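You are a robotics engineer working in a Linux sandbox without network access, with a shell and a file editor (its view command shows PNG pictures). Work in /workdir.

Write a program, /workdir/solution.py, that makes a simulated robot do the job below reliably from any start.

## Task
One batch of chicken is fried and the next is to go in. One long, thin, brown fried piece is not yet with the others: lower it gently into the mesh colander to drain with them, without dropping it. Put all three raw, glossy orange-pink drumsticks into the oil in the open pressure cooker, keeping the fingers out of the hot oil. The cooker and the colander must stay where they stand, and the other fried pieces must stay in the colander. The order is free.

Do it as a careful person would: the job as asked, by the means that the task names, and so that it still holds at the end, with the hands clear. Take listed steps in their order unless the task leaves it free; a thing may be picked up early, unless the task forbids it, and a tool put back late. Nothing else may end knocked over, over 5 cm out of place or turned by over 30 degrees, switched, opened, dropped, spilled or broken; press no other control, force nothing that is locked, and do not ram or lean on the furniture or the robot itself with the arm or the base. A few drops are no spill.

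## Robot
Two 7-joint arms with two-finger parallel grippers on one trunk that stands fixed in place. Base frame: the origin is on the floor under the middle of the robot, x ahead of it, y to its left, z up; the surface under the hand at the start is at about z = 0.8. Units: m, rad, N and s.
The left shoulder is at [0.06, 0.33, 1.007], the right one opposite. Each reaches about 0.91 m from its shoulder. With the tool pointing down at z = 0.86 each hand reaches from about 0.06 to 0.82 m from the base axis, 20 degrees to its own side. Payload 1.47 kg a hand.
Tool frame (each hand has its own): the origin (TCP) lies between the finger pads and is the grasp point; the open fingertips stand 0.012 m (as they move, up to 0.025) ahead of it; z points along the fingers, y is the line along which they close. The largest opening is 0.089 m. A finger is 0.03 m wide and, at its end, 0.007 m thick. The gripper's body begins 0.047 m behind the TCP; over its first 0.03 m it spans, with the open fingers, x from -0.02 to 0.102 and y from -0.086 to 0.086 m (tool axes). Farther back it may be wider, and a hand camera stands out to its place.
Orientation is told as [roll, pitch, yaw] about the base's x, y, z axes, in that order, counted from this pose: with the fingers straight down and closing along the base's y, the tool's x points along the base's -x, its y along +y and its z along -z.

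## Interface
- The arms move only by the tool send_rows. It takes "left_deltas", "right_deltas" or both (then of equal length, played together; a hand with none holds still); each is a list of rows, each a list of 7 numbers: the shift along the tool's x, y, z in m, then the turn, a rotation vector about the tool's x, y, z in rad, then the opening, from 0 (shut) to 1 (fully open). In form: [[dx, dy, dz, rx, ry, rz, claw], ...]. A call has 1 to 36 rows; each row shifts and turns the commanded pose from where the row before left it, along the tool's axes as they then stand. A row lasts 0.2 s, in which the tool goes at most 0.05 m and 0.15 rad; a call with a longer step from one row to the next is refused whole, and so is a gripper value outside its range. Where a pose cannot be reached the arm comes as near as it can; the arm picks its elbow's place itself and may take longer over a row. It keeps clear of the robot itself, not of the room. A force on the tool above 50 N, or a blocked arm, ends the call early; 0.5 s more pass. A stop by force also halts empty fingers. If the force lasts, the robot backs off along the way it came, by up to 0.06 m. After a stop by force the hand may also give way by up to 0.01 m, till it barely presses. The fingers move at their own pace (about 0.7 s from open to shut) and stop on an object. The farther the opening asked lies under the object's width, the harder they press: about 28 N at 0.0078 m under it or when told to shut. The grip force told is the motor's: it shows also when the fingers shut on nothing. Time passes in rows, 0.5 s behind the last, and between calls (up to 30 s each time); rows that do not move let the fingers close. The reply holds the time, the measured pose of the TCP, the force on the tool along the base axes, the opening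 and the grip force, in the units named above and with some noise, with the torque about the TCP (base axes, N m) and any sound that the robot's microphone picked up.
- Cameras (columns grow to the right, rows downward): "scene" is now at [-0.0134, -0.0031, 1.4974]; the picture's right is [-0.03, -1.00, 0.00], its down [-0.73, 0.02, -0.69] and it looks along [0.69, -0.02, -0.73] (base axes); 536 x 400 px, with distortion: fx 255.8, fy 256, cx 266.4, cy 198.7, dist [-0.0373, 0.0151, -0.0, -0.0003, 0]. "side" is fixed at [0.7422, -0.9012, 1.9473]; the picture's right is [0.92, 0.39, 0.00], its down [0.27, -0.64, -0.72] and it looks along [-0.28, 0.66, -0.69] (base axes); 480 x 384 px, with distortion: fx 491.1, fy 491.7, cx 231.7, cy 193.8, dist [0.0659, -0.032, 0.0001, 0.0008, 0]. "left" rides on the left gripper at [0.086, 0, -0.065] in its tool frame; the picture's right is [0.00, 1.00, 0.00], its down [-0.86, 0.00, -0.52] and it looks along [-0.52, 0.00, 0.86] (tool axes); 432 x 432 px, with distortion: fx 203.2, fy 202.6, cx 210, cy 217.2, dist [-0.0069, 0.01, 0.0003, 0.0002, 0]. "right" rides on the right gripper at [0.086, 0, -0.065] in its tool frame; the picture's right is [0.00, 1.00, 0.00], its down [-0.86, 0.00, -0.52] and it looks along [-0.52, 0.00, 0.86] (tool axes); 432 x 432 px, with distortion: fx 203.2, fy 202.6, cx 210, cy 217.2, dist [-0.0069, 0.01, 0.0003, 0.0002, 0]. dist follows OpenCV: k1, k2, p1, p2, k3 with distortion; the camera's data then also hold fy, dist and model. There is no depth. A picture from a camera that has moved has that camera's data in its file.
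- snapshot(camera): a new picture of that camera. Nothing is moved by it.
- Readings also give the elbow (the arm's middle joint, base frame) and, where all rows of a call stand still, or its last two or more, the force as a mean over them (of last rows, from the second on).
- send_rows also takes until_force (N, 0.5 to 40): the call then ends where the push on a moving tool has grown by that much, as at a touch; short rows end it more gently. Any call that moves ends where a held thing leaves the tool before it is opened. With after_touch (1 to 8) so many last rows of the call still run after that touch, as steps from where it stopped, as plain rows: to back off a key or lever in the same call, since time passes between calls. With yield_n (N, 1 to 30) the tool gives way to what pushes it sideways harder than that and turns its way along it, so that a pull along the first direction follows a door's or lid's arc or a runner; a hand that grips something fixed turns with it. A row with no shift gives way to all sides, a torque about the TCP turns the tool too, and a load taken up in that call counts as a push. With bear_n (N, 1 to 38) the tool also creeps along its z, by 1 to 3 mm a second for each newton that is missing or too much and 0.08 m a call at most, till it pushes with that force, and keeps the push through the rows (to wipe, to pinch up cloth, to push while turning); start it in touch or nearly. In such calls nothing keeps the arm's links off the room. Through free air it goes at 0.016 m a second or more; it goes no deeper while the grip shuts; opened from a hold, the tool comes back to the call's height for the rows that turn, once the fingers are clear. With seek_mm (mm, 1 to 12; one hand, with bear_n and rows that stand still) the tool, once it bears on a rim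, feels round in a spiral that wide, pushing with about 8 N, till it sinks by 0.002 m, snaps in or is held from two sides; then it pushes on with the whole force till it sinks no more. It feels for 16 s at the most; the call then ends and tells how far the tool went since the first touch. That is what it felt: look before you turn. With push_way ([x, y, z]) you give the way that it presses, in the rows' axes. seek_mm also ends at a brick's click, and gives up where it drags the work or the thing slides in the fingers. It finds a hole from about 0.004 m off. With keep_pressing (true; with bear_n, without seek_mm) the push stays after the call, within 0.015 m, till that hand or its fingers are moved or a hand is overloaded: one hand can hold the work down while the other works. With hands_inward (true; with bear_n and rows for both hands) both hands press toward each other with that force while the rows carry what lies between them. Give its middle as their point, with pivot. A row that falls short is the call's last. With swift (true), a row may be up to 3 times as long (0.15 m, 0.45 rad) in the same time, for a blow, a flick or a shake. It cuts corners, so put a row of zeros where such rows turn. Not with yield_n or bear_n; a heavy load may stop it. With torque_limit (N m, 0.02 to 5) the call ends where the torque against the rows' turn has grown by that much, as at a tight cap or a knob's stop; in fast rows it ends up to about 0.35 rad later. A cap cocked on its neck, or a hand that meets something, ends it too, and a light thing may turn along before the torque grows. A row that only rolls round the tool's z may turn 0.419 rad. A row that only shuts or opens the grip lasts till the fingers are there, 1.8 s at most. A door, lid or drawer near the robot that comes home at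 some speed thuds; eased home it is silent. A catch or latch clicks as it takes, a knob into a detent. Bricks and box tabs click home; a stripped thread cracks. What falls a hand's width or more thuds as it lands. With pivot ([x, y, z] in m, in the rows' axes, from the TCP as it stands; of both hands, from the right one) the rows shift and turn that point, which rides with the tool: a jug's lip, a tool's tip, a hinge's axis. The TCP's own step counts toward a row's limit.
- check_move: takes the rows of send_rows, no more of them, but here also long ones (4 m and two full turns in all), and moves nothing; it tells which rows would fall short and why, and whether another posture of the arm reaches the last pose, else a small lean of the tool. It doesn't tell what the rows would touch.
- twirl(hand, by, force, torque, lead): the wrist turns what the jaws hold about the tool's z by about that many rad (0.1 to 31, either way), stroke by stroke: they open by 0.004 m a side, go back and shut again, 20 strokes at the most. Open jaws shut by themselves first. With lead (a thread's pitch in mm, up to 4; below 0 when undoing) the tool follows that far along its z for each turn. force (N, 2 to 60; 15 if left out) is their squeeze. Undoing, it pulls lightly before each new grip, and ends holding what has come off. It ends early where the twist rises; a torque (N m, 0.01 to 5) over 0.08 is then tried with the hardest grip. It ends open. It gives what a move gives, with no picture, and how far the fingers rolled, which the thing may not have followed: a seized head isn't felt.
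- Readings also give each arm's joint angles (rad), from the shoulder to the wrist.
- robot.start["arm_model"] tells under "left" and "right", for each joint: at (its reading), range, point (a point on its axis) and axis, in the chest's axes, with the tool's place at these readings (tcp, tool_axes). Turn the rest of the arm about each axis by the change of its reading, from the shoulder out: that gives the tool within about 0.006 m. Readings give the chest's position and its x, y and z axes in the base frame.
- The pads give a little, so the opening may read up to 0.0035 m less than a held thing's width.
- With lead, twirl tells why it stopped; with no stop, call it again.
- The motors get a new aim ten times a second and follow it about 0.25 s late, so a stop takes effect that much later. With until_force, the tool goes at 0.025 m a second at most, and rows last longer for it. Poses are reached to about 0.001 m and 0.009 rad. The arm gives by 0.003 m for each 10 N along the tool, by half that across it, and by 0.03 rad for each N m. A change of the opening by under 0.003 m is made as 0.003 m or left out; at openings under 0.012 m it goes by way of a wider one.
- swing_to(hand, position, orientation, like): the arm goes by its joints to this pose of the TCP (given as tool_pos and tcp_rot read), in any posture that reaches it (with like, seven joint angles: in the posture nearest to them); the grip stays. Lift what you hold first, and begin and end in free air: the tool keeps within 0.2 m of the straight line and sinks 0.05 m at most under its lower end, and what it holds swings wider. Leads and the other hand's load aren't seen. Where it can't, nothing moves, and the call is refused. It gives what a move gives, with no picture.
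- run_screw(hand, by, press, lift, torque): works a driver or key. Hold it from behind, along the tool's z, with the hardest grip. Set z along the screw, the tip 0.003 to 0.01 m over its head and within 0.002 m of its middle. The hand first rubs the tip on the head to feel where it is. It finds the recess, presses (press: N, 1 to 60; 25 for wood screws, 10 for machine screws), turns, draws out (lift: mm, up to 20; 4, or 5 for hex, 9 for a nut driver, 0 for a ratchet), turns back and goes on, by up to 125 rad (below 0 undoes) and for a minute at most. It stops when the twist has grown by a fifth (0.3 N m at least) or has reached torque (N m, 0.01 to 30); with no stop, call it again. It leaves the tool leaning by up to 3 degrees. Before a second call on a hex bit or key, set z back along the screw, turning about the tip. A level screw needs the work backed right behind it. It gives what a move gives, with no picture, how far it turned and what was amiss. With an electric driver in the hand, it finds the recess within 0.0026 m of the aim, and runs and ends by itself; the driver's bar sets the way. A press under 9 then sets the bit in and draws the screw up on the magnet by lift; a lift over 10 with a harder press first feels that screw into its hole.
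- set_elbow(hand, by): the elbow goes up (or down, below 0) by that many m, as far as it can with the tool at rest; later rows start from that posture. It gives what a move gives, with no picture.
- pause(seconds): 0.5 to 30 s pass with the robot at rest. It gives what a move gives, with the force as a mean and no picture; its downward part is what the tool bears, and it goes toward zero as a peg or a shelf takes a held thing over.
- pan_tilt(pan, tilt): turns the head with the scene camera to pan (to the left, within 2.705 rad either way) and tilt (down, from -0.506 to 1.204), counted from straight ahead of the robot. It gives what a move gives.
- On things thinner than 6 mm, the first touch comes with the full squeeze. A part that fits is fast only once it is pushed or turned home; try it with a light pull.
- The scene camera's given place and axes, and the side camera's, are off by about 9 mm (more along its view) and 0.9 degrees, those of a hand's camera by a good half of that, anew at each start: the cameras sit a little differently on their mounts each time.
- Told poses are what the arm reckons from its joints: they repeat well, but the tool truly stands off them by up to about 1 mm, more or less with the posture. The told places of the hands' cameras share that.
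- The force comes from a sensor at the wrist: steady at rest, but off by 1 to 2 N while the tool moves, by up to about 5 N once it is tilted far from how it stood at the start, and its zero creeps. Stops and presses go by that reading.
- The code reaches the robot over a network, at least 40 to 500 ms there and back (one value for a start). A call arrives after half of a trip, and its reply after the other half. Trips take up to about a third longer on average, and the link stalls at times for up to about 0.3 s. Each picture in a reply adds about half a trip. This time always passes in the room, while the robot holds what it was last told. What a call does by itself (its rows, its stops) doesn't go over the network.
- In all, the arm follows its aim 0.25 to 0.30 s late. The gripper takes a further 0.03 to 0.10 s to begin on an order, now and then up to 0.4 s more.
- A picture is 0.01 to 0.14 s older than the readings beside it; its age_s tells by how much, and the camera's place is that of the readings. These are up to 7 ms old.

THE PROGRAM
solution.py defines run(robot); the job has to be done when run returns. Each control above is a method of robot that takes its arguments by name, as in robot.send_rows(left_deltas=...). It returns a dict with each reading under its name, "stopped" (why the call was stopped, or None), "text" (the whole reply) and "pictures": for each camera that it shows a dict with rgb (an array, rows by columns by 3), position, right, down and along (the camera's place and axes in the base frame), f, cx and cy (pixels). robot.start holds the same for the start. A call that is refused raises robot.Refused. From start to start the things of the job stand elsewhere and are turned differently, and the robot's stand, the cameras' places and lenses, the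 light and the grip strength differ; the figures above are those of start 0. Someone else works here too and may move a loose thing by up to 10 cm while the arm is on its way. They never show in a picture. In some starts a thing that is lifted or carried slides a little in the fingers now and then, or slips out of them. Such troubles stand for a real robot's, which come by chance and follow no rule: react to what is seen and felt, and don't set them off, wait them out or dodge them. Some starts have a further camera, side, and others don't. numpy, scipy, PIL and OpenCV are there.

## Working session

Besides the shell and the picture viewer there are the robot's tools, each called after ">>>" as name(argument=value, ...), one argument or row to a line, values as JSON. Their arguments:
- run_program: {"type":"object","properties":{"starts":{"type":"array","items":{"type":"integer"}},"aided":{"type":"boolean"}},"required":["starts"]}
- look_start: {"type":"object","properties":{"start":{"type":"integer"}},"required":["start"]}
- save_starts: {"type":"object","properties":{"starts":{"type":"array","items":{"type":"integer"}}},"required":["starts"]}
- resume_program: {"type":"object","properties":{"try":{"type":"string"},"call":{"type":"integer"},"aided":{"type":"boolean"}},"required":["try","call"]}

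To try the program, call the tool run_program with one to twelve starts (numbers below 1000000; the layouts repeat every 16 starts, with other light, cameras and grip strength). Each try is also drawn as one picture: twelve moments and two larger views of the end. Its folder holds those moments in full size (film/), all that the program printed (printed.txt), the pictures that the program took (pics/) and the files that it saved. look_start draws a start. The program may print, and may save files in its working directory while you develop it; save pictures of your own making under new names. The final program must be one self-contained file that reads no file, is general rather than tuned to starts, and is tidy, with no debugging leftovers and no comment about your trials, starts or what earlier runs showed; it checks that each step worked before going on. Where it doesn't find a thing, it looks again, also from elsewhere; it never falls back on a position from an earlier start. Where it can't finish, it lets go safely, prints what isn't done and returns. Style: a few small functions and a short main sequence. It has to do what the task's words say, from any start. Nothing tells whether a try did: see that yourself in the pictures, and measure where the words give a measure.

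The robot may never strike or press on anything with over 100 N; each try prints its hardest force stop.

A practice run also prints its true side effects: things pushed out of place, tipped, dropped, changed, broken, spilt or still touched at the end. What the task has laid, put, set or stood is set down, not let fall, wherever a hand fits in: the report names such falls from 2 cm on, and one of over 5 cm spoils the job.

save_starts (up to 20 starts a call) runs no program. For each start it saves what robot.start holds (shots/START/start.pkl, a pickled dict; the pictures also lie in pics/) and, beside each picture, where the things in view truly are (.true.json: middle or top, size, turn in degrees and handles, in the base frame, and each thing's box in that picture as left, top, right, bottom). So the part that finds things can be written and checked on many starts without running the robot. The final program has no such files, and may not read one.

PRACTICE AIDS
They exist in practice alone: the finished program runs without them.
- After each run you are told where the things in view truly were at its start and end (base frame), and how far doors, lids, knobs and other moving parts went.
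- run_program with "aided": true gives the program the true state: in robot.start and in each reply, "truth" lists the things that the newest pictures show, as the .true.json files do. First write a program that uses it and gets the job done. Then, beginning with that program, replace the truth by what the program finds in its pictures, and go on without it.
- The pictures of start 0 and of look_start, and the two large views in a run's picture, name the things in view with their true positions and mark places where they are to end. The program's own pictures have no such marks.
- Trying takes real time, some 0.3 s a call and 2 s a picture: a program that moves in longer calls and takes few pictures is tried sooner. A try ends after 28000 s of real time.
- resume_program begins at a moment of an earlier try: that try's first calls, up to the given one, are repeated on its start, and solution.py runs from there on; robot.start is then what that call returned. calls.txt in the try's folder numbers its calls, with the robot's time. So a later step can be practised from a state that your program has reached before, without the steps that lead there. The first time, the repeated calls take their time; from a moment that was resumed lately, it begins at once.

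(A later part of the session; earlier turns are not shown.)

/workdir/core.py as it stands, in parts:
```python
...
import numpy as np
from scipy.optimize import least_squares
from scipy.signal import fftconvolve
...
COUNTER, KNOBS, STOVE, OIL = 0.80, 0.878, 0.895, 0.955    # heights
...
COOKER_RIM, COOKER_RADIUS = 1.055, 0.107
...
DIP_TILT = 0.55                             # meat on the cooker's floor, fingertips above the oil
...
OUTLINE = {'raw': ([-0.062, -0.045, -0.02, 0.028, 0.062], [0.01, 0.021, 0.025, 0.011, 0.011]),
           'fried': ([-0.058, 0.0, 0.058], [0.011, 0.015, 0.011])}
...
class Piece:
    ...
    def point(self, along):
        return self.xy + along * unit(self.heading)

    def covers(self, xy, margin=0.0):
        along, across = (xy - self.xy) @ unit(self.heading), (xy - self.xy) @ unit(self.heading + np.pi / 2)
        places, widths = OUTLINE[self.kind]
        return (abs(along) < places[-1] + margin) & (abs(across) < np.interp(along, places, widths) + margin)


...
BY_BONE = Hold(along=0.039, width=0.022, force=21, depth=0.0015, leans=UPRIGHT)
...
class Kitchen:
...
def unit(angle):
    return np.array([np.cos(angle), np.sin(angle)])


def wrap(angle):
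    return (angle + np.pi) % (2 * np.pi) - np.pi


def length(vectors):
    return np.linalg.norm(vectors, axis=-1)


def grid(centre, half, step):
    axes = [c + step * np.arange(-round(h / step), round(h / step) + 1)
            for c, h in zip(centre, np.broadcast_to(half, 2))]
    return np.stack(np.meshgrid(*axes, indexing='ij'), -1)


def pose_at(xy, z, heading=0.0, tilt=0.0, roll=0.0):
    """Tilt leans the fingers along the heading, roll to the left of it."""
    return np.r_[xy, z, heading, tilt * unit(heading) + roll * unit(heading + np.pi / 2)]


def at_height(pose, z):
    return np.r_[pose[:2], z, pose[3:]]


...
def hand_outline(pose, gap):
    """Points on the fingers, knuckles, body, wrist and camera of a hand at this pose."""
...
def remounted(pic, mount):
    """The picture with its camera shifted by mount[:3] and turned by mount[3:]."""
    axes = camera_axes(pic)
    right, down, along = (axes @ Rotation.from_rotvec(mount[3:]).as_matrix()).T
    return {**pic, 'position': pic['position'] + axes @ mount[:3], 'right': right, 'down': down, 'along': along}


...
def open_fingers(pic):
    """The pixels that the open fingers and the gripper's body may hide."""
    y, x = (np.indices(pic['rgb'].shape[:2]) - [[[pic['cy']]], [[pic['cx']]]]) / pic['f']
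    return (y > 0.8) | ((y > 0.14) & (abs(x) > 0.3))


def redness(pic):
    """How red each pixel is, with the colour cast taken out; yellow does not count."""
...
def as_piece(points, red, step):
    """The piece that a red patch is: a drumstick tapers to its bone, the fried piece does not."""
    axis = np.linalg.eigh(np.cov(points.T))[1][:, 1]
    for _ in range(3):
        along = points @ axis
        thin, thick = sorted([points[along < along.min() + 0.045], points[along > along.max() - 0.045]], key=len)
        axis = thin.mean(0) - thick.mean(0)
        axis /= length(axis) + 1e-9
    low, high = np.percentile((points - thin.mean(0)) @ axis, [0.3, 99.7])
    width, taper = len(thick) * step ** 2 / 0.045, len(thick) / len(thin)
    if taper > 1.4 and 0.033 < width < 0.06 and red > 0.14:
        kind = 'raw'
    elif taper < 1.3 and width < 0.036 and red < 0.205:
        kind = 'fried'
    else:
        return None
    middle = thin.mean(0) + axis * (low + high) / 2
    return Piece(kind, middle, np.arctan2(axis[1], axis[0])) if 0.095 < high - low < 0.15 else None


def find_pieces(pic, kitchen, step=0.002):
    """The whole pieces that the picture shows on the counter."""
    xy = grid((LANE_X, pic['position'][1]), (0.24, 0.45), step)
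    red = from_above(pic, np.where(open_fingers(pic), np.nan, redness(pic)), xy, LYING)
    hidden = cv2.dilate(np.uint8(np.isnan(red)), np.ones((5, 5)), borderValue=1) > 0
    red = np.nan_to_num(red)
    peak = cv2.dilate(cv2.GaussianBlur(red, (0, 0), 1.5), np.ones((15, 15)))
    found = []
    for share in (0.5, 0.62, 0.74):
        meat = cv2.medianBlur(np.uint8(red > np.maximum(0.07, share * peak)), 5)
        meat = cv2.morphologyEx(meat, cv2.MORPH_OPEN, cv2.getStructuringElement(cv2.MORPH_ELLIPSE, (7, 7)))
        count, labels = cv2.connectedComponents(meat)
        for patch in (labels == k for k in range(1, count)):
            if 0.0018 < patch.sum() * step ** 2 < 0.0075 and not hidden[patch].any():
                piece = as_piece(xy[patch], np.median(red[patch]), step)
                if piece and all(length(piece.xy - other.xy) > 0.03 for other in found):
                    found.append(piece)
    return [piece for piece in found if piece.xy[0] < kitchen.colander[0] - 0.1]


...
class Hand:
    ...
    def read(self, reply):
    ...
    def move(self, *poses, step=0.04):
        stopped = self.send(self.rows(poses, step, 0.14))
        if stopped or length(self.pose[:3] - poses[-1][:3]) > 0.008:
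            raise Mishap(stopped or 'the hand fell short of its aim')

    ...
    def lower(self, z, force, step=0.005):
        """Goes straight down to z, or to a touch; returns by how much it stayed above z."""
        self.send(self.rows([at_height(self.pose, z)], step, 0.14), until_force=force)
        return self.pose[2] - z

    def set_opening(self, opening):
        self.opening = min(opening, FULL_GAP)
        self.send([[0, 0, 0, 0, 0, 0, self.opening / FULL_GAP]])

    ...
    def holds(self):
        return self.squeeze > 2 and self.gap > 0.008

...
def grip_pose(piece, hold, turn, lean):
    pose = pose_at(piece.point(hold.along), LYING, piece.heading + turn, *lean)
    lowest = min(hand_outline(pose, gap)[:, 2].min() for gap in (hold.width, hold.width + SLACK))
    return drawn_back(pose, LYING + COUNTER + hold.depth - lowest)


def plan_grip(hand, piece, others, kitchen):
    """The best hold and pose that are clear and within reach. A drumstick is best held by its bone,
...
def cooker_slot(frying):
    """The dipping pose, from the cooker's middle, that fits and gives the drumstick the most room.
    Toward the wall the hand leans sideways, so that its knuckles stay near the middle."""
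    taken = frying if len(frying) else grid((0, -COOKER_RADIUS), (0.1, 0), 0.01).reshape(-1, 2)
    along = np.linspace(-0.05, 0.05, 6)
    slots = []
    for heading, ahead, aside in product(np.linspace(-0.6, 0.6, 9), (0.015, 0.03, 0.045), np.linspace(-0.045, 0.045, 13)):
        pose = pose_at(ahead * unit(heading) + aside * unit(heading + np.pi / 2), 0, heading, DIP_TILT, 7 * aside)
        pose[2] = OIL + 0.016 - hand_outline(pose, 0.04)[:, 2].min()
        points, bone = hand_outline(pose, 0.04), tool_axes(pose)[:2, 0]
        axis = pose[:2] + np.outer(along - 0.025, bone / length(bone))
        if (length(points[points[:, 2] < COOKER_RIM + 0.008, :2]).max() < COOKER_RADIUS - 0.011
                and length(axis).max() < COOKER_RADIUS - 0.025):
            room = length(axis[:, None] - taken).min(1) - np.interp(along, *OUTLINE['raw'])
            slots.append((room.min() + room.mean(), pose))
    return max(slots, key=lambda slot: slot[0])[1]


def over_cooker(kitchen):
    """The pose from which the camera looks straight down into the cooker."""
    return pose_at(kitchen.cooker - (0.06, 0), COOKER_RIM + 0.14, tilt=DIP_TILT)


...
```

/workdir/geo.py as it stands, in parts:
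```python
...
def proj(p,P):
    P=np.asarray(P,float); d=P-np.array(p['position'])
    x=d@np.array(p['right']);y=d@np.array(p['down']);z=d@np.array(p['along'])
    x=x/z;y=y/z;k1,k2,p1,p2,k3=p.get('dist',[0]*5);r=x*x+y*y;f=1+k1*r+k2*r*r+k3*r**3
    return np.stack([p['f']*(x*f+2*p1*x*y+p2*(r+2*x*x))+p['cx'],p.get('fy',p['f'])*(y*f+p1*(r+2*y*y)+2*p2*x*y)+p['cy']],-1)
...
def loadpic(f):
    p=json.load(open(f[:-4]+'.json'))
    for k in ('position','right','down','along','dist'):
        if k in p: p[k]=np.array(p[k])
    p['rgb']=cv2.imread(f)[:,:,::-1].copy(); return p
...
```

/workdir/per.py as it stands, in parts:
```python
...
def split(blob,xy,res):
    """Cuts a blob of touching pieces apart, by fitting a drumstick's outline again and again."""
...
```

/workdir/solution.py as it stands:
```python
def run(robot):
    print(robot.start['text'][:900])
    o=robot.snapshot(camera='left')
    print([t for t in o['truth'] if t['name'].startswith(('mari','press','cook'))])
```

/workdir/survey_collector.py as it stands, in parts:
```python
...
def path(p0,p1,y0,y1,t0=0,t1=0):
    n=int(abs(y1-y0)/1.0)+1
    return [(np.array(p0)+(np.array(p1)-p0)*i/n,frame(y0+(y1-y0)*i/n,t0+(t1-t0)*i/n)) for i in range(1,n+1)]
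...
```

```bash
cd /workdir && cat > bench.py <<'E'

# ==== BENCH ====
import time
np.set_printoptions(precision=3, suppress=True, linewidth=200)
class _Spy:
    def __init__(s, r): s._r = r; s.start = r.start; s.last = r.start
    def __getattr__(s, name):
        def call(**k):
            s.last = getattr(s._r, name)(**k); return s.last
        return call
def bench(robot, cycles, release):
    R = _Spy(robot); h = Hand(R, 'left'); log = open('bench.txt', 'w'); rng = np.random.default_rng(1)
    h.opening = 0.04
    ck = np.array([t['top'][:2] for t in R.start['truth'] if t['name'] == 'cooker'][0])
    def P(): return np.array([[*t['centre'], np.radians(t['yaw'])] for t in R.last['truth'] if t['name'].startswith('mari')])
    k = np.argsort(P()[:, 1])[1]; jolts = 0
    for c in range(cycles):
        p = P()[k]; piece = Piece('raw', p[:2], p[3])
        g = pose_at(piece.point(0.04), 0, np.clip(piece.heading, -0.5, 0.5), DIP_TILT); g[2] = 0.937 - hand_outline(g, 0.022)[:, 2].min()
        g[:2] -= 0.012 * unit(g[3]); h.opening = 0.04
        h.move(at_height(g, 1.1), at_height(g, 1.02)); h.lower(g[2], 4, 0.005); h.set_opening(0.0145)
        if not h.holds() or h.gap < 0.016: print('no grip', c, P(), h.gap, file=log, flush=True); break
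        lay = pose_at((0.42, ck[1]), g[2] - 0.133, 0, DIP_TILT)
        h.move(at_height(h.pose, 1.17), at_height(lay, 1.17), at_height(lay, 0.9)); h.lower(lay[2], 3); h.set_opening(0.045)
        h.move(at_height(h.pose, 0.9))
        p = P()[k]; piece = Piece('raw', p[:2] + rng.normal(0, 0.002, 2), p[3]); g = grip_pose(piece, BY_BONE, 0, (0, 0))
        h.move(at_height(g, 0.9), at_height(g, g[2] + 0.02)); h.move(g, step=0.005); h.set_opening(0.0145)
        others = np.delete(P(), k, 0)
        frying = np.vstack([(lambda q: q[Piece('raw', o[:2], o[3]).covers(q)])(grid(o[:2], 0.07, 0.004).reshape(-1, 2)) for o in others]) - ck
        slot = cooker_slot(frying) + np.r_[ck + rng.normal(0, 0.002, 2), 0, 0, 0, 0]
        h.move(at_height(g, 0.95), np.r_[0.42, slot[1], 1.19, slot[3:]], at_height(slot, 1.19), at_height(slot, 1.06))
        over = h.lower(slot[2], 4); a = P(); z = h.pose[2]; f = h.squeeze
        release(h, c)
        b = P(); moved = np.delete(length(b[:, :2] - a[:, :2]), k); jolts += moved.max() > 0.008
        print(c, f'z {z:.3f} f {f:.0f} held {a[k, :3]} -> {b[k]} moved {moved}', 'JOLT' * int(moved.max() > 0.008), file=log, flush=True)
        h.move(at_height(h.pose, 1.1))
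    print('cycles', c + 1, 'jolts', jolts)
E
cat core.py bench.py > solution.py; cat >> solution.py <<'E'
def run(robot):
    bench(robot, 60, lambda h, c: h.set_opening(h.gap + 0.018))
E
grep -n "meat_in" runs/017_start215/log.txt | tail -1
```

```text
100:[101 168s] meat_in -> arr(771, 2) 
```

>>> resume_program(
  try="017_start215",
  call=101,
  aided=true,
)

```text
start 215: the program ran to its end; ended at 173 s after 3 calls; force stops 0; side effects: marinated drumstick was let fall 2 cm into its place; picture: runs/024_start215/film.png
truly, at the start (base frame, m): long fried chicken piece middle [0.351, -0.099, 0.819], turned -90.0 degrees; colander top [0.609, -0.052, 0.916], turned -90.0 degrees; marinated drumstick middle [0.421, 0.313, 0.822], turned -105.0 degrees; cooker top [0.672, 0.19, 0.935], turned -83.0 degrees; marinated drumstick middle [0.287, 0.321, 0.82], turned 29.0 degrees; marinated drumstick middle [0.387, 0.158, 0.82], turned 96.0 degrees; fried drumstick middle [0.565, -0.062, 0.936], turned -90.0 degrees; fried thigh middle [0.594, 0.005, 0.943], turned -90.0 degrees
truly, at the end (base frame, m): long fried chicken piece middle [0.351, -0.099, 0.819], turned -90.0 degrees; colander top [0.609, -0.052, 0.916], turned -90.0 degrees; marinated drumstick middle [0.67, 0.203, 0.957], turned 11.0 degrees; cooker top [0.672, 0.19, 0.935], turned -83.0 degrees; marinated drumstick middle [0.695, 0.244, 0.955], turned -3.0 degrees; marinated drumstick middle [0.691, 0.153, 0.955], turned -4.0 degrees; pressure cooker middle [0.664, 0.253, 0.993], turned -83.0 degrees; pan support middle [0.65, 0.189, 0.912], turned -87.0 degrees; small fried chicken piece middle [0.642, 0.023, 0.944], turned -89.0 degrees; fried thigh middle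 [0.594, 0.005, 0.943], turned -90.0 degrees; small fried chicken piece middle [0.665, -0.023, 0.935], turned -90.0 degrees; left burner knob middle [0.525, 0.1, 0.858], turned to -0.0 degrees (shut 0.0, open 170.0); fried drumstick middle [0.631, -0.053, 0.938], turned -90.0 degrees; mesh colander middle [0.609, -0.052, 0.945], turned -90.0 degrees; fried drumstick middle [0.565, -0.062, 0.936], turned -90.0 degrees; pan support middle [0.785, -0.08, 0.912], turned -88.0 degrees
truly, parts that move: middle burner knob turns from 0 (shut) to 170 (open) degrees: -0 at the start, -0 to -0 on the way, -0 at the end; right burner knob turns from 0 (shut) to 170 (open) degrees: -0 at the start, -0 to -0 on the way, -0 at the end; left burner knob turns from 0 (shut) to 170 (open) degrees: -0 at the start, -0 to -0 on the way, -0 at the end; left pan cupboard door turns from 0 (shut) to 108 (open) degrees: 0 at the start, 0 to 0 on the way, 0 at the end
cycles 1 jolts 0
```

```bash
cd /workdir && cat runs/024_start215/bench.txt; python3 - <<'E'
import cv2,glob
f=sorted(glob.glob('/workdir/runs/017_start215/pics/*_left.png'))[-1]
im=cv2.imread(f)[110:300,120:310];g=cv2.imread(sorted(glob.glob('/workdir/runs/017_start212/pics/*_left.png'))[-1])[110:300,120:310]
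import numpy as np
cv2.imwrite('/workdir/v/a.png',cv2.resize(np.hstack([im,g]),None,fx=3,fy=3,interpolation=cv2.INTER_CUBIC))
E
```

```text
no grip 0 [[ 0.67   0.203  0.957  0.192]
 [ 0.695  0.244  0.955 -0.052]
 [ 0.691  0.153  0.955 -0.07 ]] 0.014
```

View /workdir/v/a.png

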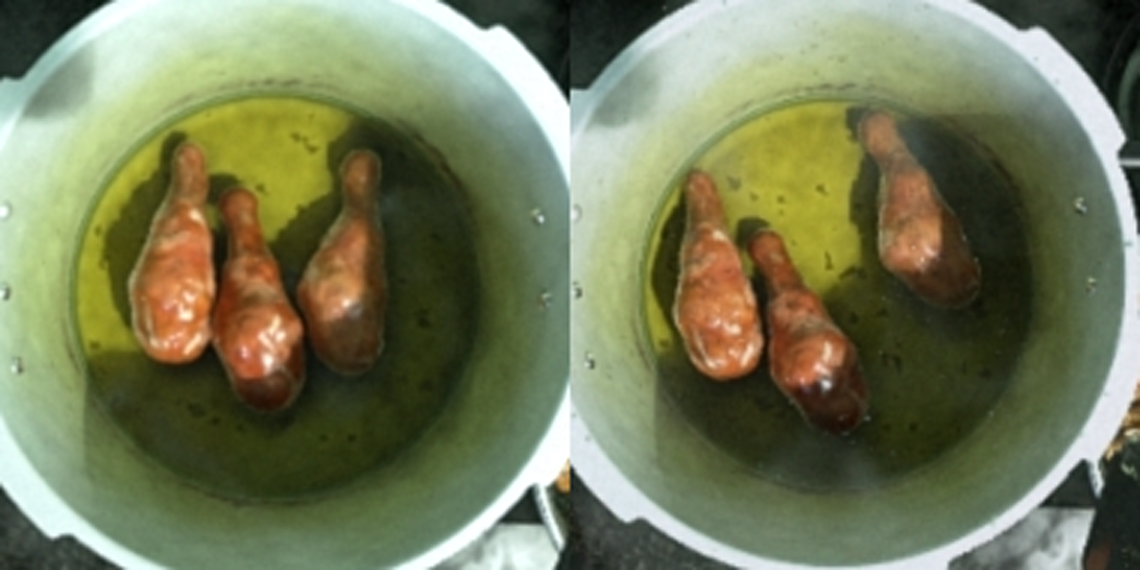

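```bash
cd /workdir && python3 - <<'E'
s=open('bench.py').read()
a=s.index("        p = P()[k]; piece = Piece('raw', p[:2], p[3])"); b=s.index("        lay = pose_at")
s=s[:a]+'''        for tries in range(8):
            p = P()[k]; piece = Piece('raw', p[:2] + rng.normal(0, 0.0007 * tries, 2), p[3])
            g = pose_at(piece.point(0.047), 0, np.clip(piece.heading, -0.5, 0.5), 0.5); g[2] = 0.936 - hand_outline(g, 0.022)[:, 2].min()
            g[:2] -= 0.011 * unit(g[3]); h.opening = 0.034
            h.move(at_height(g, 1.1), at_height(g, 1.0)); over = h.lower(g[2], 10, 0.005); h.set_opening(0.0145)
            if h.holds() and h.gap > 0.016: break
            print('no grip', c, P()[k], h.gap, over, h.pose, file=log, flush=True); h.set_opening(0.034); h.move(at_height(h.pose, 1.1))
        else: break
'''+s[b:]
s=s.replace("lay = pose_at((0.42, ck[1]), g[2] - 0.133, 0, DIP_TILT)","lay = pose_at((0.42, ck[1]), g[2] - 0.133, 0, 0.5)")
open('bench.py','w').write(s)
E
cat core.py bench.py > solution.py; cat >> solution.py <<'E'
def run(robot):
    bench(robot, 60, lambda h, c: h.set_opening(h.gap + 0.018))
E
```

```text
(no output)
```

>>> resume_program(
  try="017_start215",
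  call=101,
  aided=true,
)

```text
start 215: the program crashed; ended at 1160 s after 456 calls; force stops 0; side effects: spilled 28 ml or g; raw was dropped, not set down; something was spilt; marinated drumstick was let fall 6 cm into its place; picture: runs/025_start215/film.png
truly, at the start (base frame, m): long fried chicken piece middle [0.351, -0.099, 0.819], turned -90.0 degrees; colander top [0.609, -0.052, 0.916], turned -90.0 degrees; marinated drumstick middle [0.421, 0.313, 0.822], turned -105.0 degrees; cooker top [0.672, 0.19, 0.935], turned -83.0 degrees; marinated drumstick middle [0.287, 0.321, 0.82], turned 29.0 degrees; marinated drumstick middle [0.387, 0.158, 0.82], turned 96.0 degrees; fried drumstick middle [0.565, -0.062, 0.936], turned -90.0 degrees; fried thigh middle [0.594, 0.005, 0.943], turned -90.0 degrees
truly, at the end (base frame, m): long fried chicken piece middle [0.351, -0.099, 0.819], turned -90.0 degrees; colander top [0.609, -0.052, 0.916], turned -90.0 degrees; marinated drumstick middle [0.733, 0.19, 0.962], turned -78.0 degrees; cooker top [0.674, 0.195, 0.935], turned -83.0 degrees; marinated drumstick middle [0.697, 0.274, 0.955], turned -12.0 degrees; marinated drumstick middle [0.697, 0.153, 0.955], turned -3.0 degrees; pressure cooker middle [0.666, 0.258, 0.993], turned -83.0 degrees; pan support middle [0.652, 0.193, 0.912], turned -87.0 degrees; small fried chicken piece middle [0.642, 0.023, 0.944], turned -89.0 degrees; fried thigh middle [0.594, 0.005, 0.943], turned -90.0 degrees; small fried chicken piece middle [0.665, -0.023, 0.935], turned -90.0 degrees; fried drumstick middle [0.631, -0.053, 0.938], turned -90.0 degrees; mesh colander middle [0.609, -0.052, 0.945], turned -90.0 degrees; left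 burner knob middle [0.525, 0.1, 0.858], turned to -0.0 degrees (shut 0.0, open 170.0); fried drumstick middle [0.565, -0.062, 0.936], turned -90.0 degrees; pan support middle [0.785, -0.08, 0.912], turned -88.0 degrees
truly, parts that move: left burner knob turns from 0 (shut) to 170 (open) degrees: -0 at the start, -0 to -0 on the way, -0 at the end
Traceback (most recent call last):
  File "solution.py", line 654, in run
    bench(robot, 60, lambda h, c: h.set_opening(h.gap + 0.018))
    ~~~~~^^^^^^^^^^^^^^^^^^^^^^^^^^^^^^^^^^^^^^^^^^^^^^^^^^^^^^
  File "solution.py", line 639, in bench
    h.move(at_height(h.pose, 1.17), at_height(lay, 1.17), at_height(lay, 0.9)); h.lower(lay[2], 3); h.set_opening(0.045)
    ~~~~~~^^^^^^^^^^^^^^^^^^^^^^^^^^^^^^^^^^^^^^^^^^^^^^^^^^^^^^^^^^^^^^^^^^^^
  File "solution.py", line 331, in move
    raise Mishap(stopped or 'the hand fell short of its aim')
<run_path>.Mishap: stopped in row 6 (left hand): the held thing left the tool; the commanded pose is now the measured one
```

```bash
cd /workdir; head -30 runs/025_start215/bench.txt | cut -c1-150; grep -c JOLT runs/025_start215/bench.txt
```

```text
0 z 1.003 f 27 held [0.658 0.211 0.98 ] -> [ 0.674  0.209  0.957 -0.052] moved [0.001 0.   ] 
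1 z 1.004 f 26 held [0.684 0.212 0.98 ] -> [ 0.695  0.212  0.957 -0.087] moved [0.001 0.   ] 
2 z 1.003 f 27 held [0.652 0.215 0.98 ] -> [0.666 0.22  0.957 0.122] moved [0.001 0.   ] 
3 z 1.002 f 26 held [0.659 0.221 0.98 ] -> [0.67  0.222 0.957 0.017] moved [0.001 0.   ] 
4 z 1.004 f 27 held [0.65  0.218 0.98 ] -> [0.664 0.225 0.957 0.157] moved [0. 0.] 
no grip 5 [0.664 0.225 0.957 0.157] 0.014 0.02996989030760322 [0.699 0.23  0.995 0.163 0.502 0.077]
no grip 5 [0.664 0.225 0.957 0.157] 0.014 0.02976989030760324 [0.699 0.232 0.994 0.155 0.498 0.076]
no grip 5 [0.664 0.225 0.957 0.157] 0.014 0.027369890307603284 [0.702 0.233 0.992 0.156 0.499 0.078]
5 z 1.003 f 26 held [0.651 0.219 0.98 ] -> [ 0.666  0.224  0.957 -0.017] moved [0. 0.] 
6 z 1.004 f 27 held [0.654 0.218 0.98 ] -> [ 0.669  0.223  0.957 -0.017] moved [0. 0.] 
7 z 1.004 f 27 held [0.667 0.219 0.98 ] -> [0.681 0.226 0.957 0.14 ] moved [0. 0.] 
8 z 1.004 f 26 held [0.648 0.216 0.98 ] -> [0.659 0.222 0.957 0.14 ] moved [0. 0.] 
9 z 1.003 f 26 held [0.658 0.217 0.98 ] -> [0.672 0.223 0.957 0.017] moved [0. 0.] 
10 z 1.002 f 26 held [0.66  0.218 0.981] -> [0.671 0.223 0.957 0.017] moved [0. 0.] 
11 z 1.004 f 26 held [0.653 0.216 0.98 ] -> [ 0.67   0.222  0.957 -0.017] moved [0. 0.] 
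12 z 1.004 f 27 held [0.651 0.217 0.98 ] -> [0.665 0.221 0.957 0.017] moved [0. 0.] 
13 z 1.003 f 27 held [0.658 0.22  0.98 ] -> [ 0.672  0.224  0.957 -0.017] moved [0. 0.] 
14 z 1.004 f 26 held [0.657 0.216 0.98 ] -> [ 0.671  0.221  0.957 -0.087] moved [0.001 0.   ] 
15 z 1.002 f 27 held [0.657 0.22  0.98 ] -> [ 0.67   0.223  0.957 -0.017] moved [0. 0.] 
16 z 1.005 f 27 held [0.652 0.217 0.98 ] -> [ 0.667  0.222  0.957 -0.035] moved [0. 0.] 
17 z 1.002 f 27 held [0.656 0.222 0.98 ] -> [0.669 0.227 0.957 0.017] moved [0. 0.] 
18 z 1.002 f 27 held [0.653 0.217 0.98 ] -> [0.667 0.225 0.957 0.175] moved [0. 0.] 
no grip 19 [0.667 0.225 0.957 0.175] 0.0144 0.02996989030760322 [0.703 0.232 0.994 0.171 0.496 0.092]
no grip 19 [0.667 0.225 0.957 0.175] 0.0144 0.029569890307603264 [0.701 0.233 0.994 0.176 0.492 0.086]
19 z 1.001 f 27 held [0.653 0.215 0.98 ] -> [0.665 0.221 0.957 0.14 ] moved [0. 0.] 
20 z 1.003 f 26 held [0.651 0.216 0.98 ] -> [0.663 0.221 0.957 0.157] moved [0. 0.] 
21 z 1.004 f 27 held [0.648 0.22  0.98 ] -> [0.659 0.225 0.957 0.14 ] moved [0.001 0.   ] 
22 z 1.004 f 26 held [0.654 0.22  0.98 ] -> [0.671 0.22  0.957 0.   ] moved [0.004 0.   ] 
23 z 1.004 f 26 held [0.654 0.217 0.98 ] -> [0.667 0.223 0.957 0.035] moved [0. 0.] 
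24 z 1.002 f 27 held [0.682 0.221 0.98 ] -> [0.693 0.224 0.957 0.017] moved [0. 0.] 
0
```

```bash
cd /workdir && tail -n +31 runs/025_start215/bench.txt | cut -c1-150; ls -la --time-style=full-iso runs/025_start215 runs/024_start215 | cut -c24-
```

```text
25 z 1.003 f 27 held [0.657 0.22  0.98 ] -> [0.671 0.225 0.957 0.   ] moved [0. 0.] 
26 z 1.003 f 26 held [0.662 0.215 0.981] -> [ 0.675  0.21   0.957 -0.332] moved [0.001 0.   ] 
no grip 27 [ 0.675  0.212  0.957 -0.297] 0.0148 0.014469890307603261 [ 0.709  0.199  0.981 -0.331  0.479 -0.162]
27 z 1.002 f 28 held [0.665 0.225 0.98 ] -> [ 0.68   0.226  0.957 -0.262] moved [0. 0.] 
no grip 28 [ 0.68   0.226  0.957 -0.262] 0.0148 0.02896989030760322 [ 0.715  0.218  0.993 -0.261  0.48  -0.128]
no grip 28 [ 0.681  0.227  0.957 -0.244] 0.0148 0.018569890307603254 [ 0.715  0.219  0.983 -0.263  0.489 -0.13 ]
no grip 28 [ 0.681  0.228  0.957 -0.227] 0.0144 0.01676989030760323 [ 0.717  0.216  0.981 -0.244  0.48  -0.124]
no grip 28 [ 0.681  0.23   0.957 -0.192] 0.0144 0.017069890307603308 [ 0.715  0.22   0.981 -0.229  0.491 -0.108]
no grip 28 [ 0.682  0.23   0.957 -0.175] 0.014 0.017569890307603253 [ 0.713  0.223  0.982 -0.19   0.489 -0.099]
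no grip 28 [ 0.681  0.234  0.957 -0.07 ] 0.0144 0.016469890307603263 [ 0.716  0.228  0.98  -0.178  0.494 -0.088]


nt    4096 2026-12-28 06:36:50.230288212 +0000 .
nt    4096 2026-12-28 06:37:53.074290509 +0000 ..
nt     110 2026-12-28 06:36:30.161479071 +0000 bench.txt
nt    2099 1970-01-01 00:00:00.000000000 +0000 calls.txt
nt    4096 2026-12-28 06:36:50.226288212 +0000 film
nt 1389610 1970-01-01 00:00:00.000000000 +0000 film.png
nt    4096 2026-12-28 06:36:14.959555367 +0000 pics
nt      17 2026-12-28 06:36:30.161479071 +0000 printed.txt
nt   30704 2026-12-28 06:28:41.086040600 +0000 solution.py



nt    4096 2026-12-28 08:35:26.518548307 +0000 .
nt    4096 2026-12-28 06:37:53.074290509 +0000 ..
nt    3756 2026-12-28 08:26:49.335242288 +0000 bench.txt
nt   12149 1970-01-01 00:00:00.000000000 +0000 calls.txt
nt    4096 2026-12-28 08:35:26.478548306 +0000 film
nt 1415473 1970-01-01 00:00:00.000000000 +0000 film.png
nt    4096 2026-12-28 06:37:56.233687491 +0000 pics
nt     884 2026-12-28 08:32:02.298540843 +0000 printed.txt
nt   30888 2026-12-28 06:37:53.080622039 +0000 solution.py
```

```bash
cd /workdir && cat > t11.py <<'E'
import glob,sys,numpy as np,geo,core,cv2,time
from core import *
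np.set_printoptions(precision=3,suppress=True,linewidth=200)
r='runs/017_start1006'
m=[np.array(l.split('[')[2].split(']')[0].split(),float) for l in open(r+'/log.txt') if 'fit_mount' in l][1]
fs=sorted(glob.glob(r+'/pics/*_left.png'));k=Kitchen(np.array([0.672,0.24]),np.array([0.609,0]))
ap=core.as_piece
def spy(points,red,step):
    axis=np.linalg.eigh(np.cov(points.T))[1][:,1];al=points@axis
    thin,thick=sorted([points[al<al.min()+0.045],points[al>al.max()-0.045]],key=len)
    out=ap(points,red,step);print('   ',points.mean(0),'area',len(points)*step**2,'len',np.ptp(al).round(3),'w',round(len(thick)*step**2/0.045,3),'taper',round(len(thick)/len(thin),2),'red',round(red,2),out);return out
core.as_piece=spy;ims=[]
for f in (fs[7],fs[9]):
    p=remounted(geo.loadpic(f),m);print(f,p['position']);core.find_pieces(p,k)
    ims+=[p['rgb'][:,:,::-1],cv2.cvtColor(np.uint8(np.clip(redness(p)*700,0,255)*~open_fingers(p)+60*open_fingers(p)),cv2.COLOR_GRAY2BGR)]
cv2.imwrite('v/a.png',np.hstack(ims))
E
time python3 t11.py
```

```text
runs/017_start1006/pics/027_left.png [0.371 0.357 1.009]
    [0.235 0.376] area 0.0038759999999999997 len 0.127 w 0.034 taper 1.54 red 0.19 Piece(kind='raw', xy=array([0.241, 0.375]), heading=np.float64(-0.13294314795169931))
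    [0.242 0.375] area 0.003196 len 0.118 w 0.029 taper 1.41 red 0.2 None
runs/017_start1006/pics/035_left.png [0.374 0.357 1.007]
    [0.237 0.375] area 0.0038919999999999996 len 0.126 w 0.035 taper 1.69 red 0.19 Piece(kind='raw', xy=array([0.243, 0.374]), heading=np.float64(-0.1285198888827856))
    [0.241 0.375] area 0.0032359999999999997 len 0.122 w 0.026 taper 1.3 red 0.2 None
real	0m1.105s
user	0m1.013s
sys	0m0.139s
```

View /workdir/v/a.png

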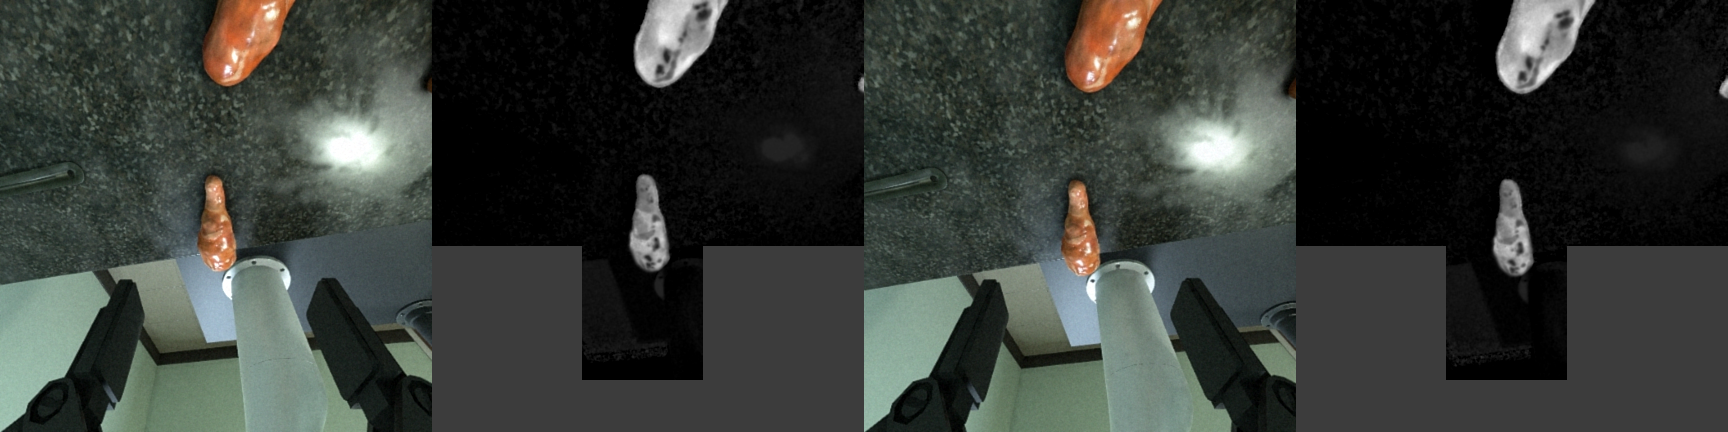

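```bash
cd /workdir && cat > evalp.py <<'E'
import glob,sys,re,numpy as np,geo,core,cv2,pickle,os
from core import *
np.set_printoptions(precision=3,suppress=True,linewidth=200)
def cases(pats):
    for r in sorted(sum((glob.glob('runs/'+a+'*') for a in pats),[])):
        if not os.path.exists(r+'/log.txt'): continue
        L=open(r+'/log.txt').read().split('\n')
        m=[np.array(l.split('[')[2].split(']')[0].split(),float) for l in L if 'fit_mount' in l]
        fs=[f for f in sorted(glob.glob(r+'/pics/*.png')) if '/000_' not in f]
        T=[i for i,l in enumerate(L) if '  truth' in l]
        if len(T)!=len(fs): print('skip',r,len(T),len(fs)); continue
        for f,i in zip(fs,T):
            if 'find_pieces' in L[i+1]:
                tr=[('raw' if n=='mari' else 'fried',np.array(a.split(),float),np.radians(float(b))) for n,a,b in re.findall(r'(mari|long)\[([^\]]*)\]@(-?\d+)',L[i])]
                yield f,remounted(geo.loadpic(f),m['left' in f]),[t for t in tr if t[1][2]<0.85]
if __name__=='__main__':
    k=Kitchen(np.array([0.672,0.24]),np.array([0.609,0]));ap=core.as_piece;feat=[]
    def spy(points,red,step):
        out=ap(points,red,step)
        axis=np.linalg.eigh(np.cov(points.T))[1][:,1];al=points@axis
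        thin,thick=sorted([points[al<al.min()+0.045],points[al>al.max()-0.045]],key=len)
        feat.append((out,[len(thick)*step**2/0.045,len(thick)/len(thin),red,np.ptp(al)]));return out
    core.as_piece=spy;S={}
    for f,p,tr in cases(sys.argv[1:]):
        feat.clear();got=core.find_pieces(p,k);near=p['position'][2]<1.1
        for g in got:
            t=min(tr,key=lambda t:length(t[1][:2]-g.xy)) if tr else None
            if t is None or length(t[1][:2]-g.xy)>0.02 or t[0]!=g.kind: print('FALSE',f,g); continue
            d=g.xy-t[1][:2];a=wrap(g.heading-t[2]) if g.kind=='raw' else 0
            S.setdefault((g.kind,near),[]).append([*[x for o,x in feat if o is g][0],d@unit(g.heading),d@unit(g.heading+np.pi/2),a])
        for t in tr:
            uv=geo.proj(p,[t[1]+np.r_[s*unit(t[2])+w*unit(t[2]+1.57),0] for s in (-0.07,0.07) for w in (-0.03,0.03)]).round().astype(int)
            if (uv>=0).all() and (uv<432).all() and not open_fingers(p)[uv[:,1],uv[:,0]].any() and all(length(g.xy-t[1][:2])>0.02 for g in got) and abs(t[1][1]-p['position'][1])<0.38: print('MISS',f,t)
    print('w taper red len along across angle')
    for key,v in sorted(S.items()): v=np.array(v);print(key,len(v),'\n  min',v.min(0),'\n  med',np.median(v,0),'\n  max',v.max(0))
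E
python3 evalp.py 014 015 017
python3 - <<'E'
s=open('core.py').read()
s=s.replace("from scipy.optimize","from scipy.ndimage import binary_fill_holes\nfrom scipy.optimize")
s=s.replace("meat = cv2.medianBlur(np.uint8(red > np.maximum(0.07, share * peak)), 5)","meat = cv2.medianBlur(np.uint8(binary_fill_holes(red > np.maximum(0.07, share * peak))), 5)")
s=s.replace("for share in (0.5, 0.62, 0.74):","for share in (0.5, 0.38, 0.62, 0.74):")
open('core.py','w').write(s)
E
python3 evalp.py 014 015 017
```

```text
MISS runs/014_start201/pics/023_left.png ('raw', array([0.368, 0.422, 0.822]), np.float64(-1.5882496193148399))
MISS runs/014_start204/pics/058_left.png ('raw', array([0.389, 0.392, 0.822]), np.float64(-0.22689280275926285))
MISS runs/014_start204/pics/093_left.png ('raw', array([0.389, 0.392, 0.822]), np.float64(-0.22689280275926285))
MISS runs/014_start206/pics/189_right.png ('fried', array([ 0.269, -0.225,  0.819]), np.float64(-1.5707963267948966))
MISS runs/015_start201/pics/158_left.png ('raw', array([0.368, 0.422, 0.822]), np.float64(-1.5882496193148399))
MISS runs/015_start207/pics/130_left.png ('raw', array([0.326, 0.042, 0.815]), np.float64(-1.6231562043547265))
FALSE runs/017_start210/pics/027_left.png Piece(kind='fried', xy=array([0.382, 0.359]), heading=np.float64(-2.027699252868568))
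w taper red len along across angle
('fried', np.False_) 65 
  min [ 0.023  1.079  0.107  0.11  -0.002 -0.003  0.   ] 
  med [0.024 1.131 0.12  0.117 0.002 0.    0.   ] 
  max [0.03  1.264 0.143 0.12  0.005 0.003 0.   ]
('fried', np.True_) 23 
  min [ 0.023  1.067  0.107  0.113 -0.    -0.001  0.   ] 
  med [0.024 1.126 0.133 0.115 0.002 0.    0.   ] 
  max [0.029 1.188 0.152 0.128 0.007 0.002 0.   ]
('raw', np.False_) 179 
  min [ 0.034  1.43   0.154  0.11  -0.007 -0.011 -0.146] 
  med [ 0.041  1.719  0.205  0.121 -0.    -0.003 -0.035] 
  max [0.049 2.305 0.254 0.133 0.005 0.009 0.085]
('raw', np.True_) 101 
  min [ 0.034  1.539  0.158  0.114 -0.016 -0.007 -0.24 ] 
  med [ 0.038  1.759  0.211  0.127  0.    -0.003 -0.043] 
  max [0.048 1.961 0.269 0.154 0.007 0.008 0.06 ]
MISS runs/014_start206/pics/189_right.png ('fried', array([ 0.269, -0.225,  0.819]), np.float64(-1.5707963267948966))
FALSE runs/017_start210/pics/027_left.png Piece(kind='fried', xy=array([0.382, 0.359]), heading=np.float64(-2.027699252868568))
w taper red len along across angle
('fried', np.False_) 65 
  min [ 0.023  1.079  0.107  0.11  -0.002 -0.003  0.   ] 
  med [0.024 1.131 0.12  0.117 0.002 0.    0.   ] 
  max [0.03  1.264 0.143 0.12  0.005 0.003 0.   ]
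('fried', np.True_) 23 
  min [ 0.023  1.067  0.107  0.113 -0.    -0.001  0.   ] 
  med [0.024 1.126 0.133 0.115 0.002 0.    0.   ] 
  max [0.029 1.188 0.152 0.128 0.007 0.002 0.   ]
('raw', np.False_) 183 
  min [ 0.034  1.514  0.153  0.11  -0.007 -0.011 -0.146] 
  med [ 0.041  1.721  0.2    0.122 -0.    -0.003 -0.035] 
  max [0.049 2.305 0.253 0.133 0.005 0.009 0.085]
('raw', np.True_) 103 
  min [ 0.035  1.496  0.157  0.114 -0.009 -0.007 -0.241] 
  med [ 0.038  1.768  0.212  0.127  0.    -0.003 -0.041] 
  max [0.052 1.976 0.264 0.154 0.007 0.008 0.06 ]
```

```bash
cd /workdir && cat > t11.py <<'E'
import glob,sys,numpy as np,geo,core,cv2,time
from core import *
np.set_printoptions(precision=3,suppress=True,linewidth=200)
k=Kitchen(np.array([0.672,0.24]),np.array([0.609,0]))
ap=core.as_piece
def spy(points,red,step):
    axis=np.linalg.eigh(np.cov(points.T))[1][:,1];al=points@axis
    thin,thick=sorted([points[al<al.min()+0.045],points[al>al.max()-0.045]],key=len)
    out=ap(points,red,step);print('   ',points.mean(0),'area',round(len(points)*step**2,4),'len',np.ptp(al).round(3),'w',round(len(thick)*step**2/0.045,3),'taper',round(len(thick)/len(thin),2),'red',round(red,2),out and out.kind);return out
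core.as_piece=spy;ims=[]
for f in sys.argv[1:]:
    r=f.split('/pics')[0]
    m=[np.array(l.split('[')[2].split(']')[0].split(),float) for l in open(r+'/log.txt') if 'fit_mount' in l]['left' in f]
    p=remounted(geo.loadpic(f),m);print(f,p['position']);core.find_pieces(p,k)
    ims+=[p['rgb'][:,:,::-1],cv2.cvtColor(np.uint8(np.clip(redness(p)*700,0,255)*~open_fingers(p)+60*open_fingers(p)),cv2.COLOR_GRAY2BGR)]
cv2.imwrite('v/a.png',np.hstack(ims))
E
python3 t11.py runs/014_start206/pics/189_right.png runs/017_start210/pics/027_left.png
```

```text
runs/014_start206/pics/189_right.png [ 0.437 -0.199  1.256]
    [ 0.269 -0.228] area 0.0026 len 0.111 w 0.026 taper 1.32 red 0.12 None
    [ 0.269 -0.228] area 0.0027 len 0.111 w 0.026 taper 1.31 red 0.12 None
    [ 0.269 -0.228] area 0.0023 len 0.108 w 0.023 taper 1.32 red 0.12 None
runs/017_start210/pics/027_left.png [ 0.254 -0.033  1.016]
    [ 0.329 -0.06 ] area 0.004 len 0.123 w 0.038 taper 1.75 red 0.2 raw
    [0.3   0.084] area 0.004 len 0.126 w 0.037 taper 1.73 red 0.23 raw
    [ 0.33 -0.06] area 0.004 len 0.124 w 0.038 taper 1.78 red 0.2 raw
    [0.3   0.084] area 0.0042 len 0.127 w 0.039 taper 1.76 red 0.23 raw
    [ 0.329 -0.06 ] area 0.0039 len 0.122 w 0.038 taper 1.83 red 0.2 raw
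    [0.299 0.083] area 0.0038 len 0.123 w 0.035 taper 1.64 red 0.24 raw
    [ 0.331 -0.06 ] area 0.0034 len 0.117 w 0.037 taper 2.19 red 0.2 raw
    [0.309 0.104] area 0.0019 len 0.057 w 0.036 taper 1.09 red 0.27 None
    [0.384 0.361] area 0.0023 len 0.115 w 0.02 taper 1.28 red 0.2 fried
```

View /workdir/v/a.png

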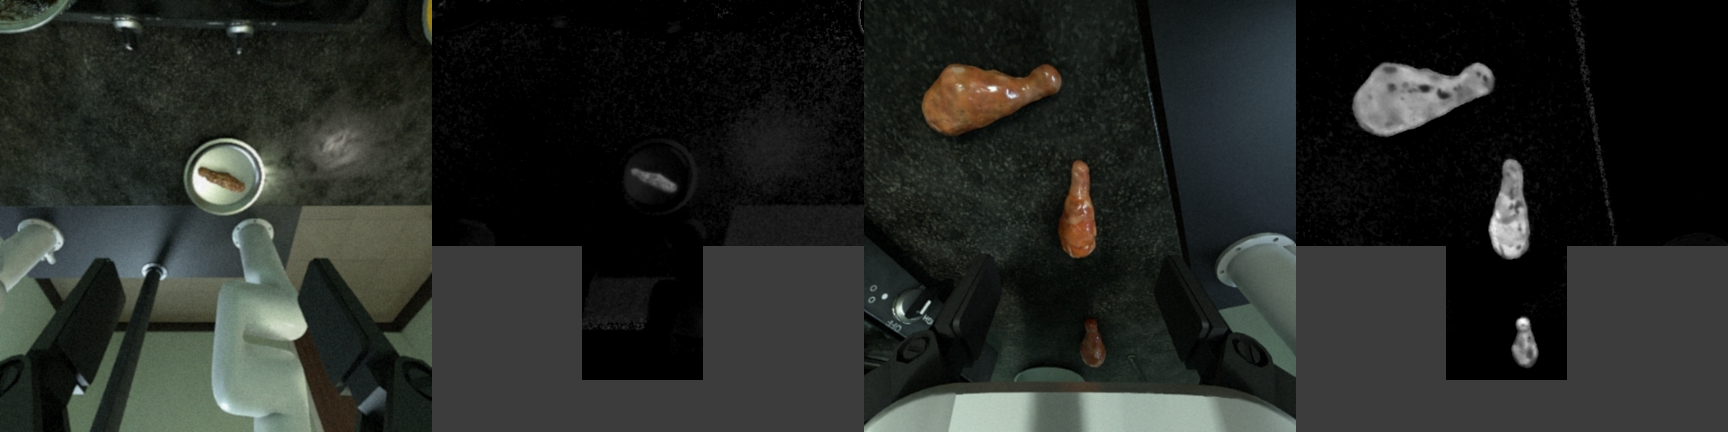

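```bash
cd /workdir && python3 - <<'E'
s=open('core.py').read()
s=s.replace("if taper > 1.4 and 0.033 < width < 0.06 and red > 0.14:","if taper > 1.38 and 0.031 < width < 0.06 and red > 0.135:")
s=s.replace("elif taper < 1.3 and width < 0.036 and red < 0.205:","elif taper < 1.5 and width < 0.035 and red < 0.175:")
a=s.index("    along = np.linspace(-0.05, 0.05, 6)"); b=s.index("def over_cooker")
s=s[:a]+'''    along = np.linspace(-0.05, 0.05, 6)
    slots = []
    for heading, ahead, aside in product(np.linspace(-0.6, 0.6, 9), (0.015, 0.025, 0.035, 0.045), np.linspace(-0.048, 0.048, 17)):
        forward, left, roll = unit(heading), unit(heading + np.pi / 2), 8.5 * aside
        pose = pose_at(ahead * forward + aside * left, 0, heading, DIP_TILT, roll)
        pose[2] = OIL + 0.016 - hand_outline(pose, 0.04)[:, 2].min()
        points = hand_outline(pose, 0.04)
        axis = pose[:2] + 0.03 * roll * left + np.outer(along - 0.02, forward)
        if (length(points[points[:, 2] < COOKER_RIM + 0.008, :2]).max() < COOKER_RADIUS - 0.011
                and length(axis).max() < COOKER_RADIUS - 0.023):
            room = length(axis[:, None] - taken).min(1) - np.interp(along, *OUTLINE['raw'])
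            slots.append((room.min() + room.mean(), pose))
    return max(slots, key=lambda slot: slot[0])[1]


'''+s[b:]
open('core.py','w').write(s)
E
cat > t12.py <<'E'
from core import *
import time
np.set_printoptions(precision=3,suppress=True,linewidth=200)
fr=np.zeros((0,2));G=grid((0,0),0.1,0.004).reshape(-1,2)
for k in range(3):
    t=time.time();s=cooker_slot(fr);roll=s[4:]@unit(s[3]+np.pi/2)
    pts=hand_outline(s,0.04);low=pts[pts[:,2]<1.063]
    c=s[:2]+(0.0035+0.033*roll)*unit(s[3]+np.pi/2)-0.018*unit(s[3])
    print(s,'roll',round(roll,2),'maxr',length(low[:,:2]).max().round(3),'lands',c,round(time.time()-t,2))
    fr=np.vstack([fr,G[Piece('raw',c,s[3]).covers(G)]])
E
python3 t12.py; python3 evalp.py 014 015 017 | head -8; grep -h "meat_in" runs/01[47]_*/log.txt | sed 's/.*arr(//; s/,.*//' | sort -n | tr '\n' ' '
```

```text
[0.035 0.042 1.006 0.    0.55  0.357] roll 0.36 maxr 0.095 lands [0.017 0.057] 0.12
[ 0.035 -0.042  1.006  0.     0.55  -0.357] roll -0.36 maxr 0.095 lands [ 0.017 -0.05 ] 0.14
[0.014 0.008 0.999 0.15  0.536 0.133] roll 0.05 maxr 0.09 lands [-0.005  0.011] 0.15
w taper red len along across angle
('fried', np.False_) 66 
  min [ 0.023  1.079  0.107  0.11  -0.002 -0.003  0.   ] 
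  med [0.024 1.133 0.12  0.117 0.002 0.    0.   ] 
  max [0.03  1.315 0.143 0.12  0.005 0.003 0.   ]
('fried', np.True_) 23 
  min [ 0.023  1.067  0.107  0.113 -0.    -0.001  0.   ] 
  med [0.024 1.126 0.133 0.115 0.002 0.    0.   ] 
242 252 253 255 257 259 261 262 262 263 263 263 267 267 269 269 271 275 276 281 471 477 480 483 485 487 490 491 495 496 497 497 498 498 507 516 518 523 529 546 710 712 723 726 728 730 730 735 746 754 758 766 767 771 775 778 780 789 793 810 1233 1239 1244 1246 1247 1248 1249 1253 1254 1256 1257 1258 1259 1261 1266 1269 1278 1278 1286 1288 
```

```bash
cd /workdir && cat > t13.py <<'E'
from core import *
import core
class H:
    sign=1
    def bearing(s,p): return np.arctan2(p[1]-0.33,p[0]-0.06)
    def reaches(s,p): return True
k=Kitchen(np.array([0.672,0.24]),np.array([0.609,0.0]))
for y in (0.0,0.25):
  print('y',y,'heading 0..345')
  for x in (0.41,0.42,0.43,0.44,0.45,0.46,0.47,0.48):
    row=''
    for h in np.radians(np.arange(0,360,15)):
        p=Piece('raw',np.array([x,y]),h)
        if max(p.point(0.062)[0],p.point(-0.062)[0],p.point(-0.02)[0]+0.024)>0.52: row+=' '; continue
        try:
            hold,pose=plan_grip(H(),p,[],k); row+='B' if hold is BY_BONE else 'm' if length(pose[4:])<0.01 else str(round(10*length(pose[4:])))
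        except Mishap: row+='X'
    print(x,row)
E
python3 t13.py
```

```text
y 0.0 heading 0..345
0.41 mmmmm22BBBBBBBBBBB22mmmm
0.42 mmmmm44BBBBBBBBBBB442mmm
0.43 mmmm24XXBBBBBBBBBXX442mm
0.44 42224XXXBBBBBBBBBXXX3422
0.45 3444XXXXXXBBBBBXXXXXXX44
0.46  3XXXXXXXXXB BXXXXXXXXX3
0.47    XXXXXXX     XXXXXXX  
0.48     XXXXX       XXXXX   
y 0.25 heading 0..345
0.41 mmmmmBBBBBBBBBBBBBBBmmmm
0.42 mmmmmmBBBBBBBBBBBBBmmmmm
0.43 mmmmm24BBBBBBBBBBB42mmmm
0.44 mmmm2444BBBBBBBBB4442mmm
0.45 mmm24444BBBBBBBBB44442mm
0.46  mm44XXXXBBB BBBXXXX4422
0.47    4XXXXXX     XXXXXX4  
0.48     XXXXX       XXXXX   
```

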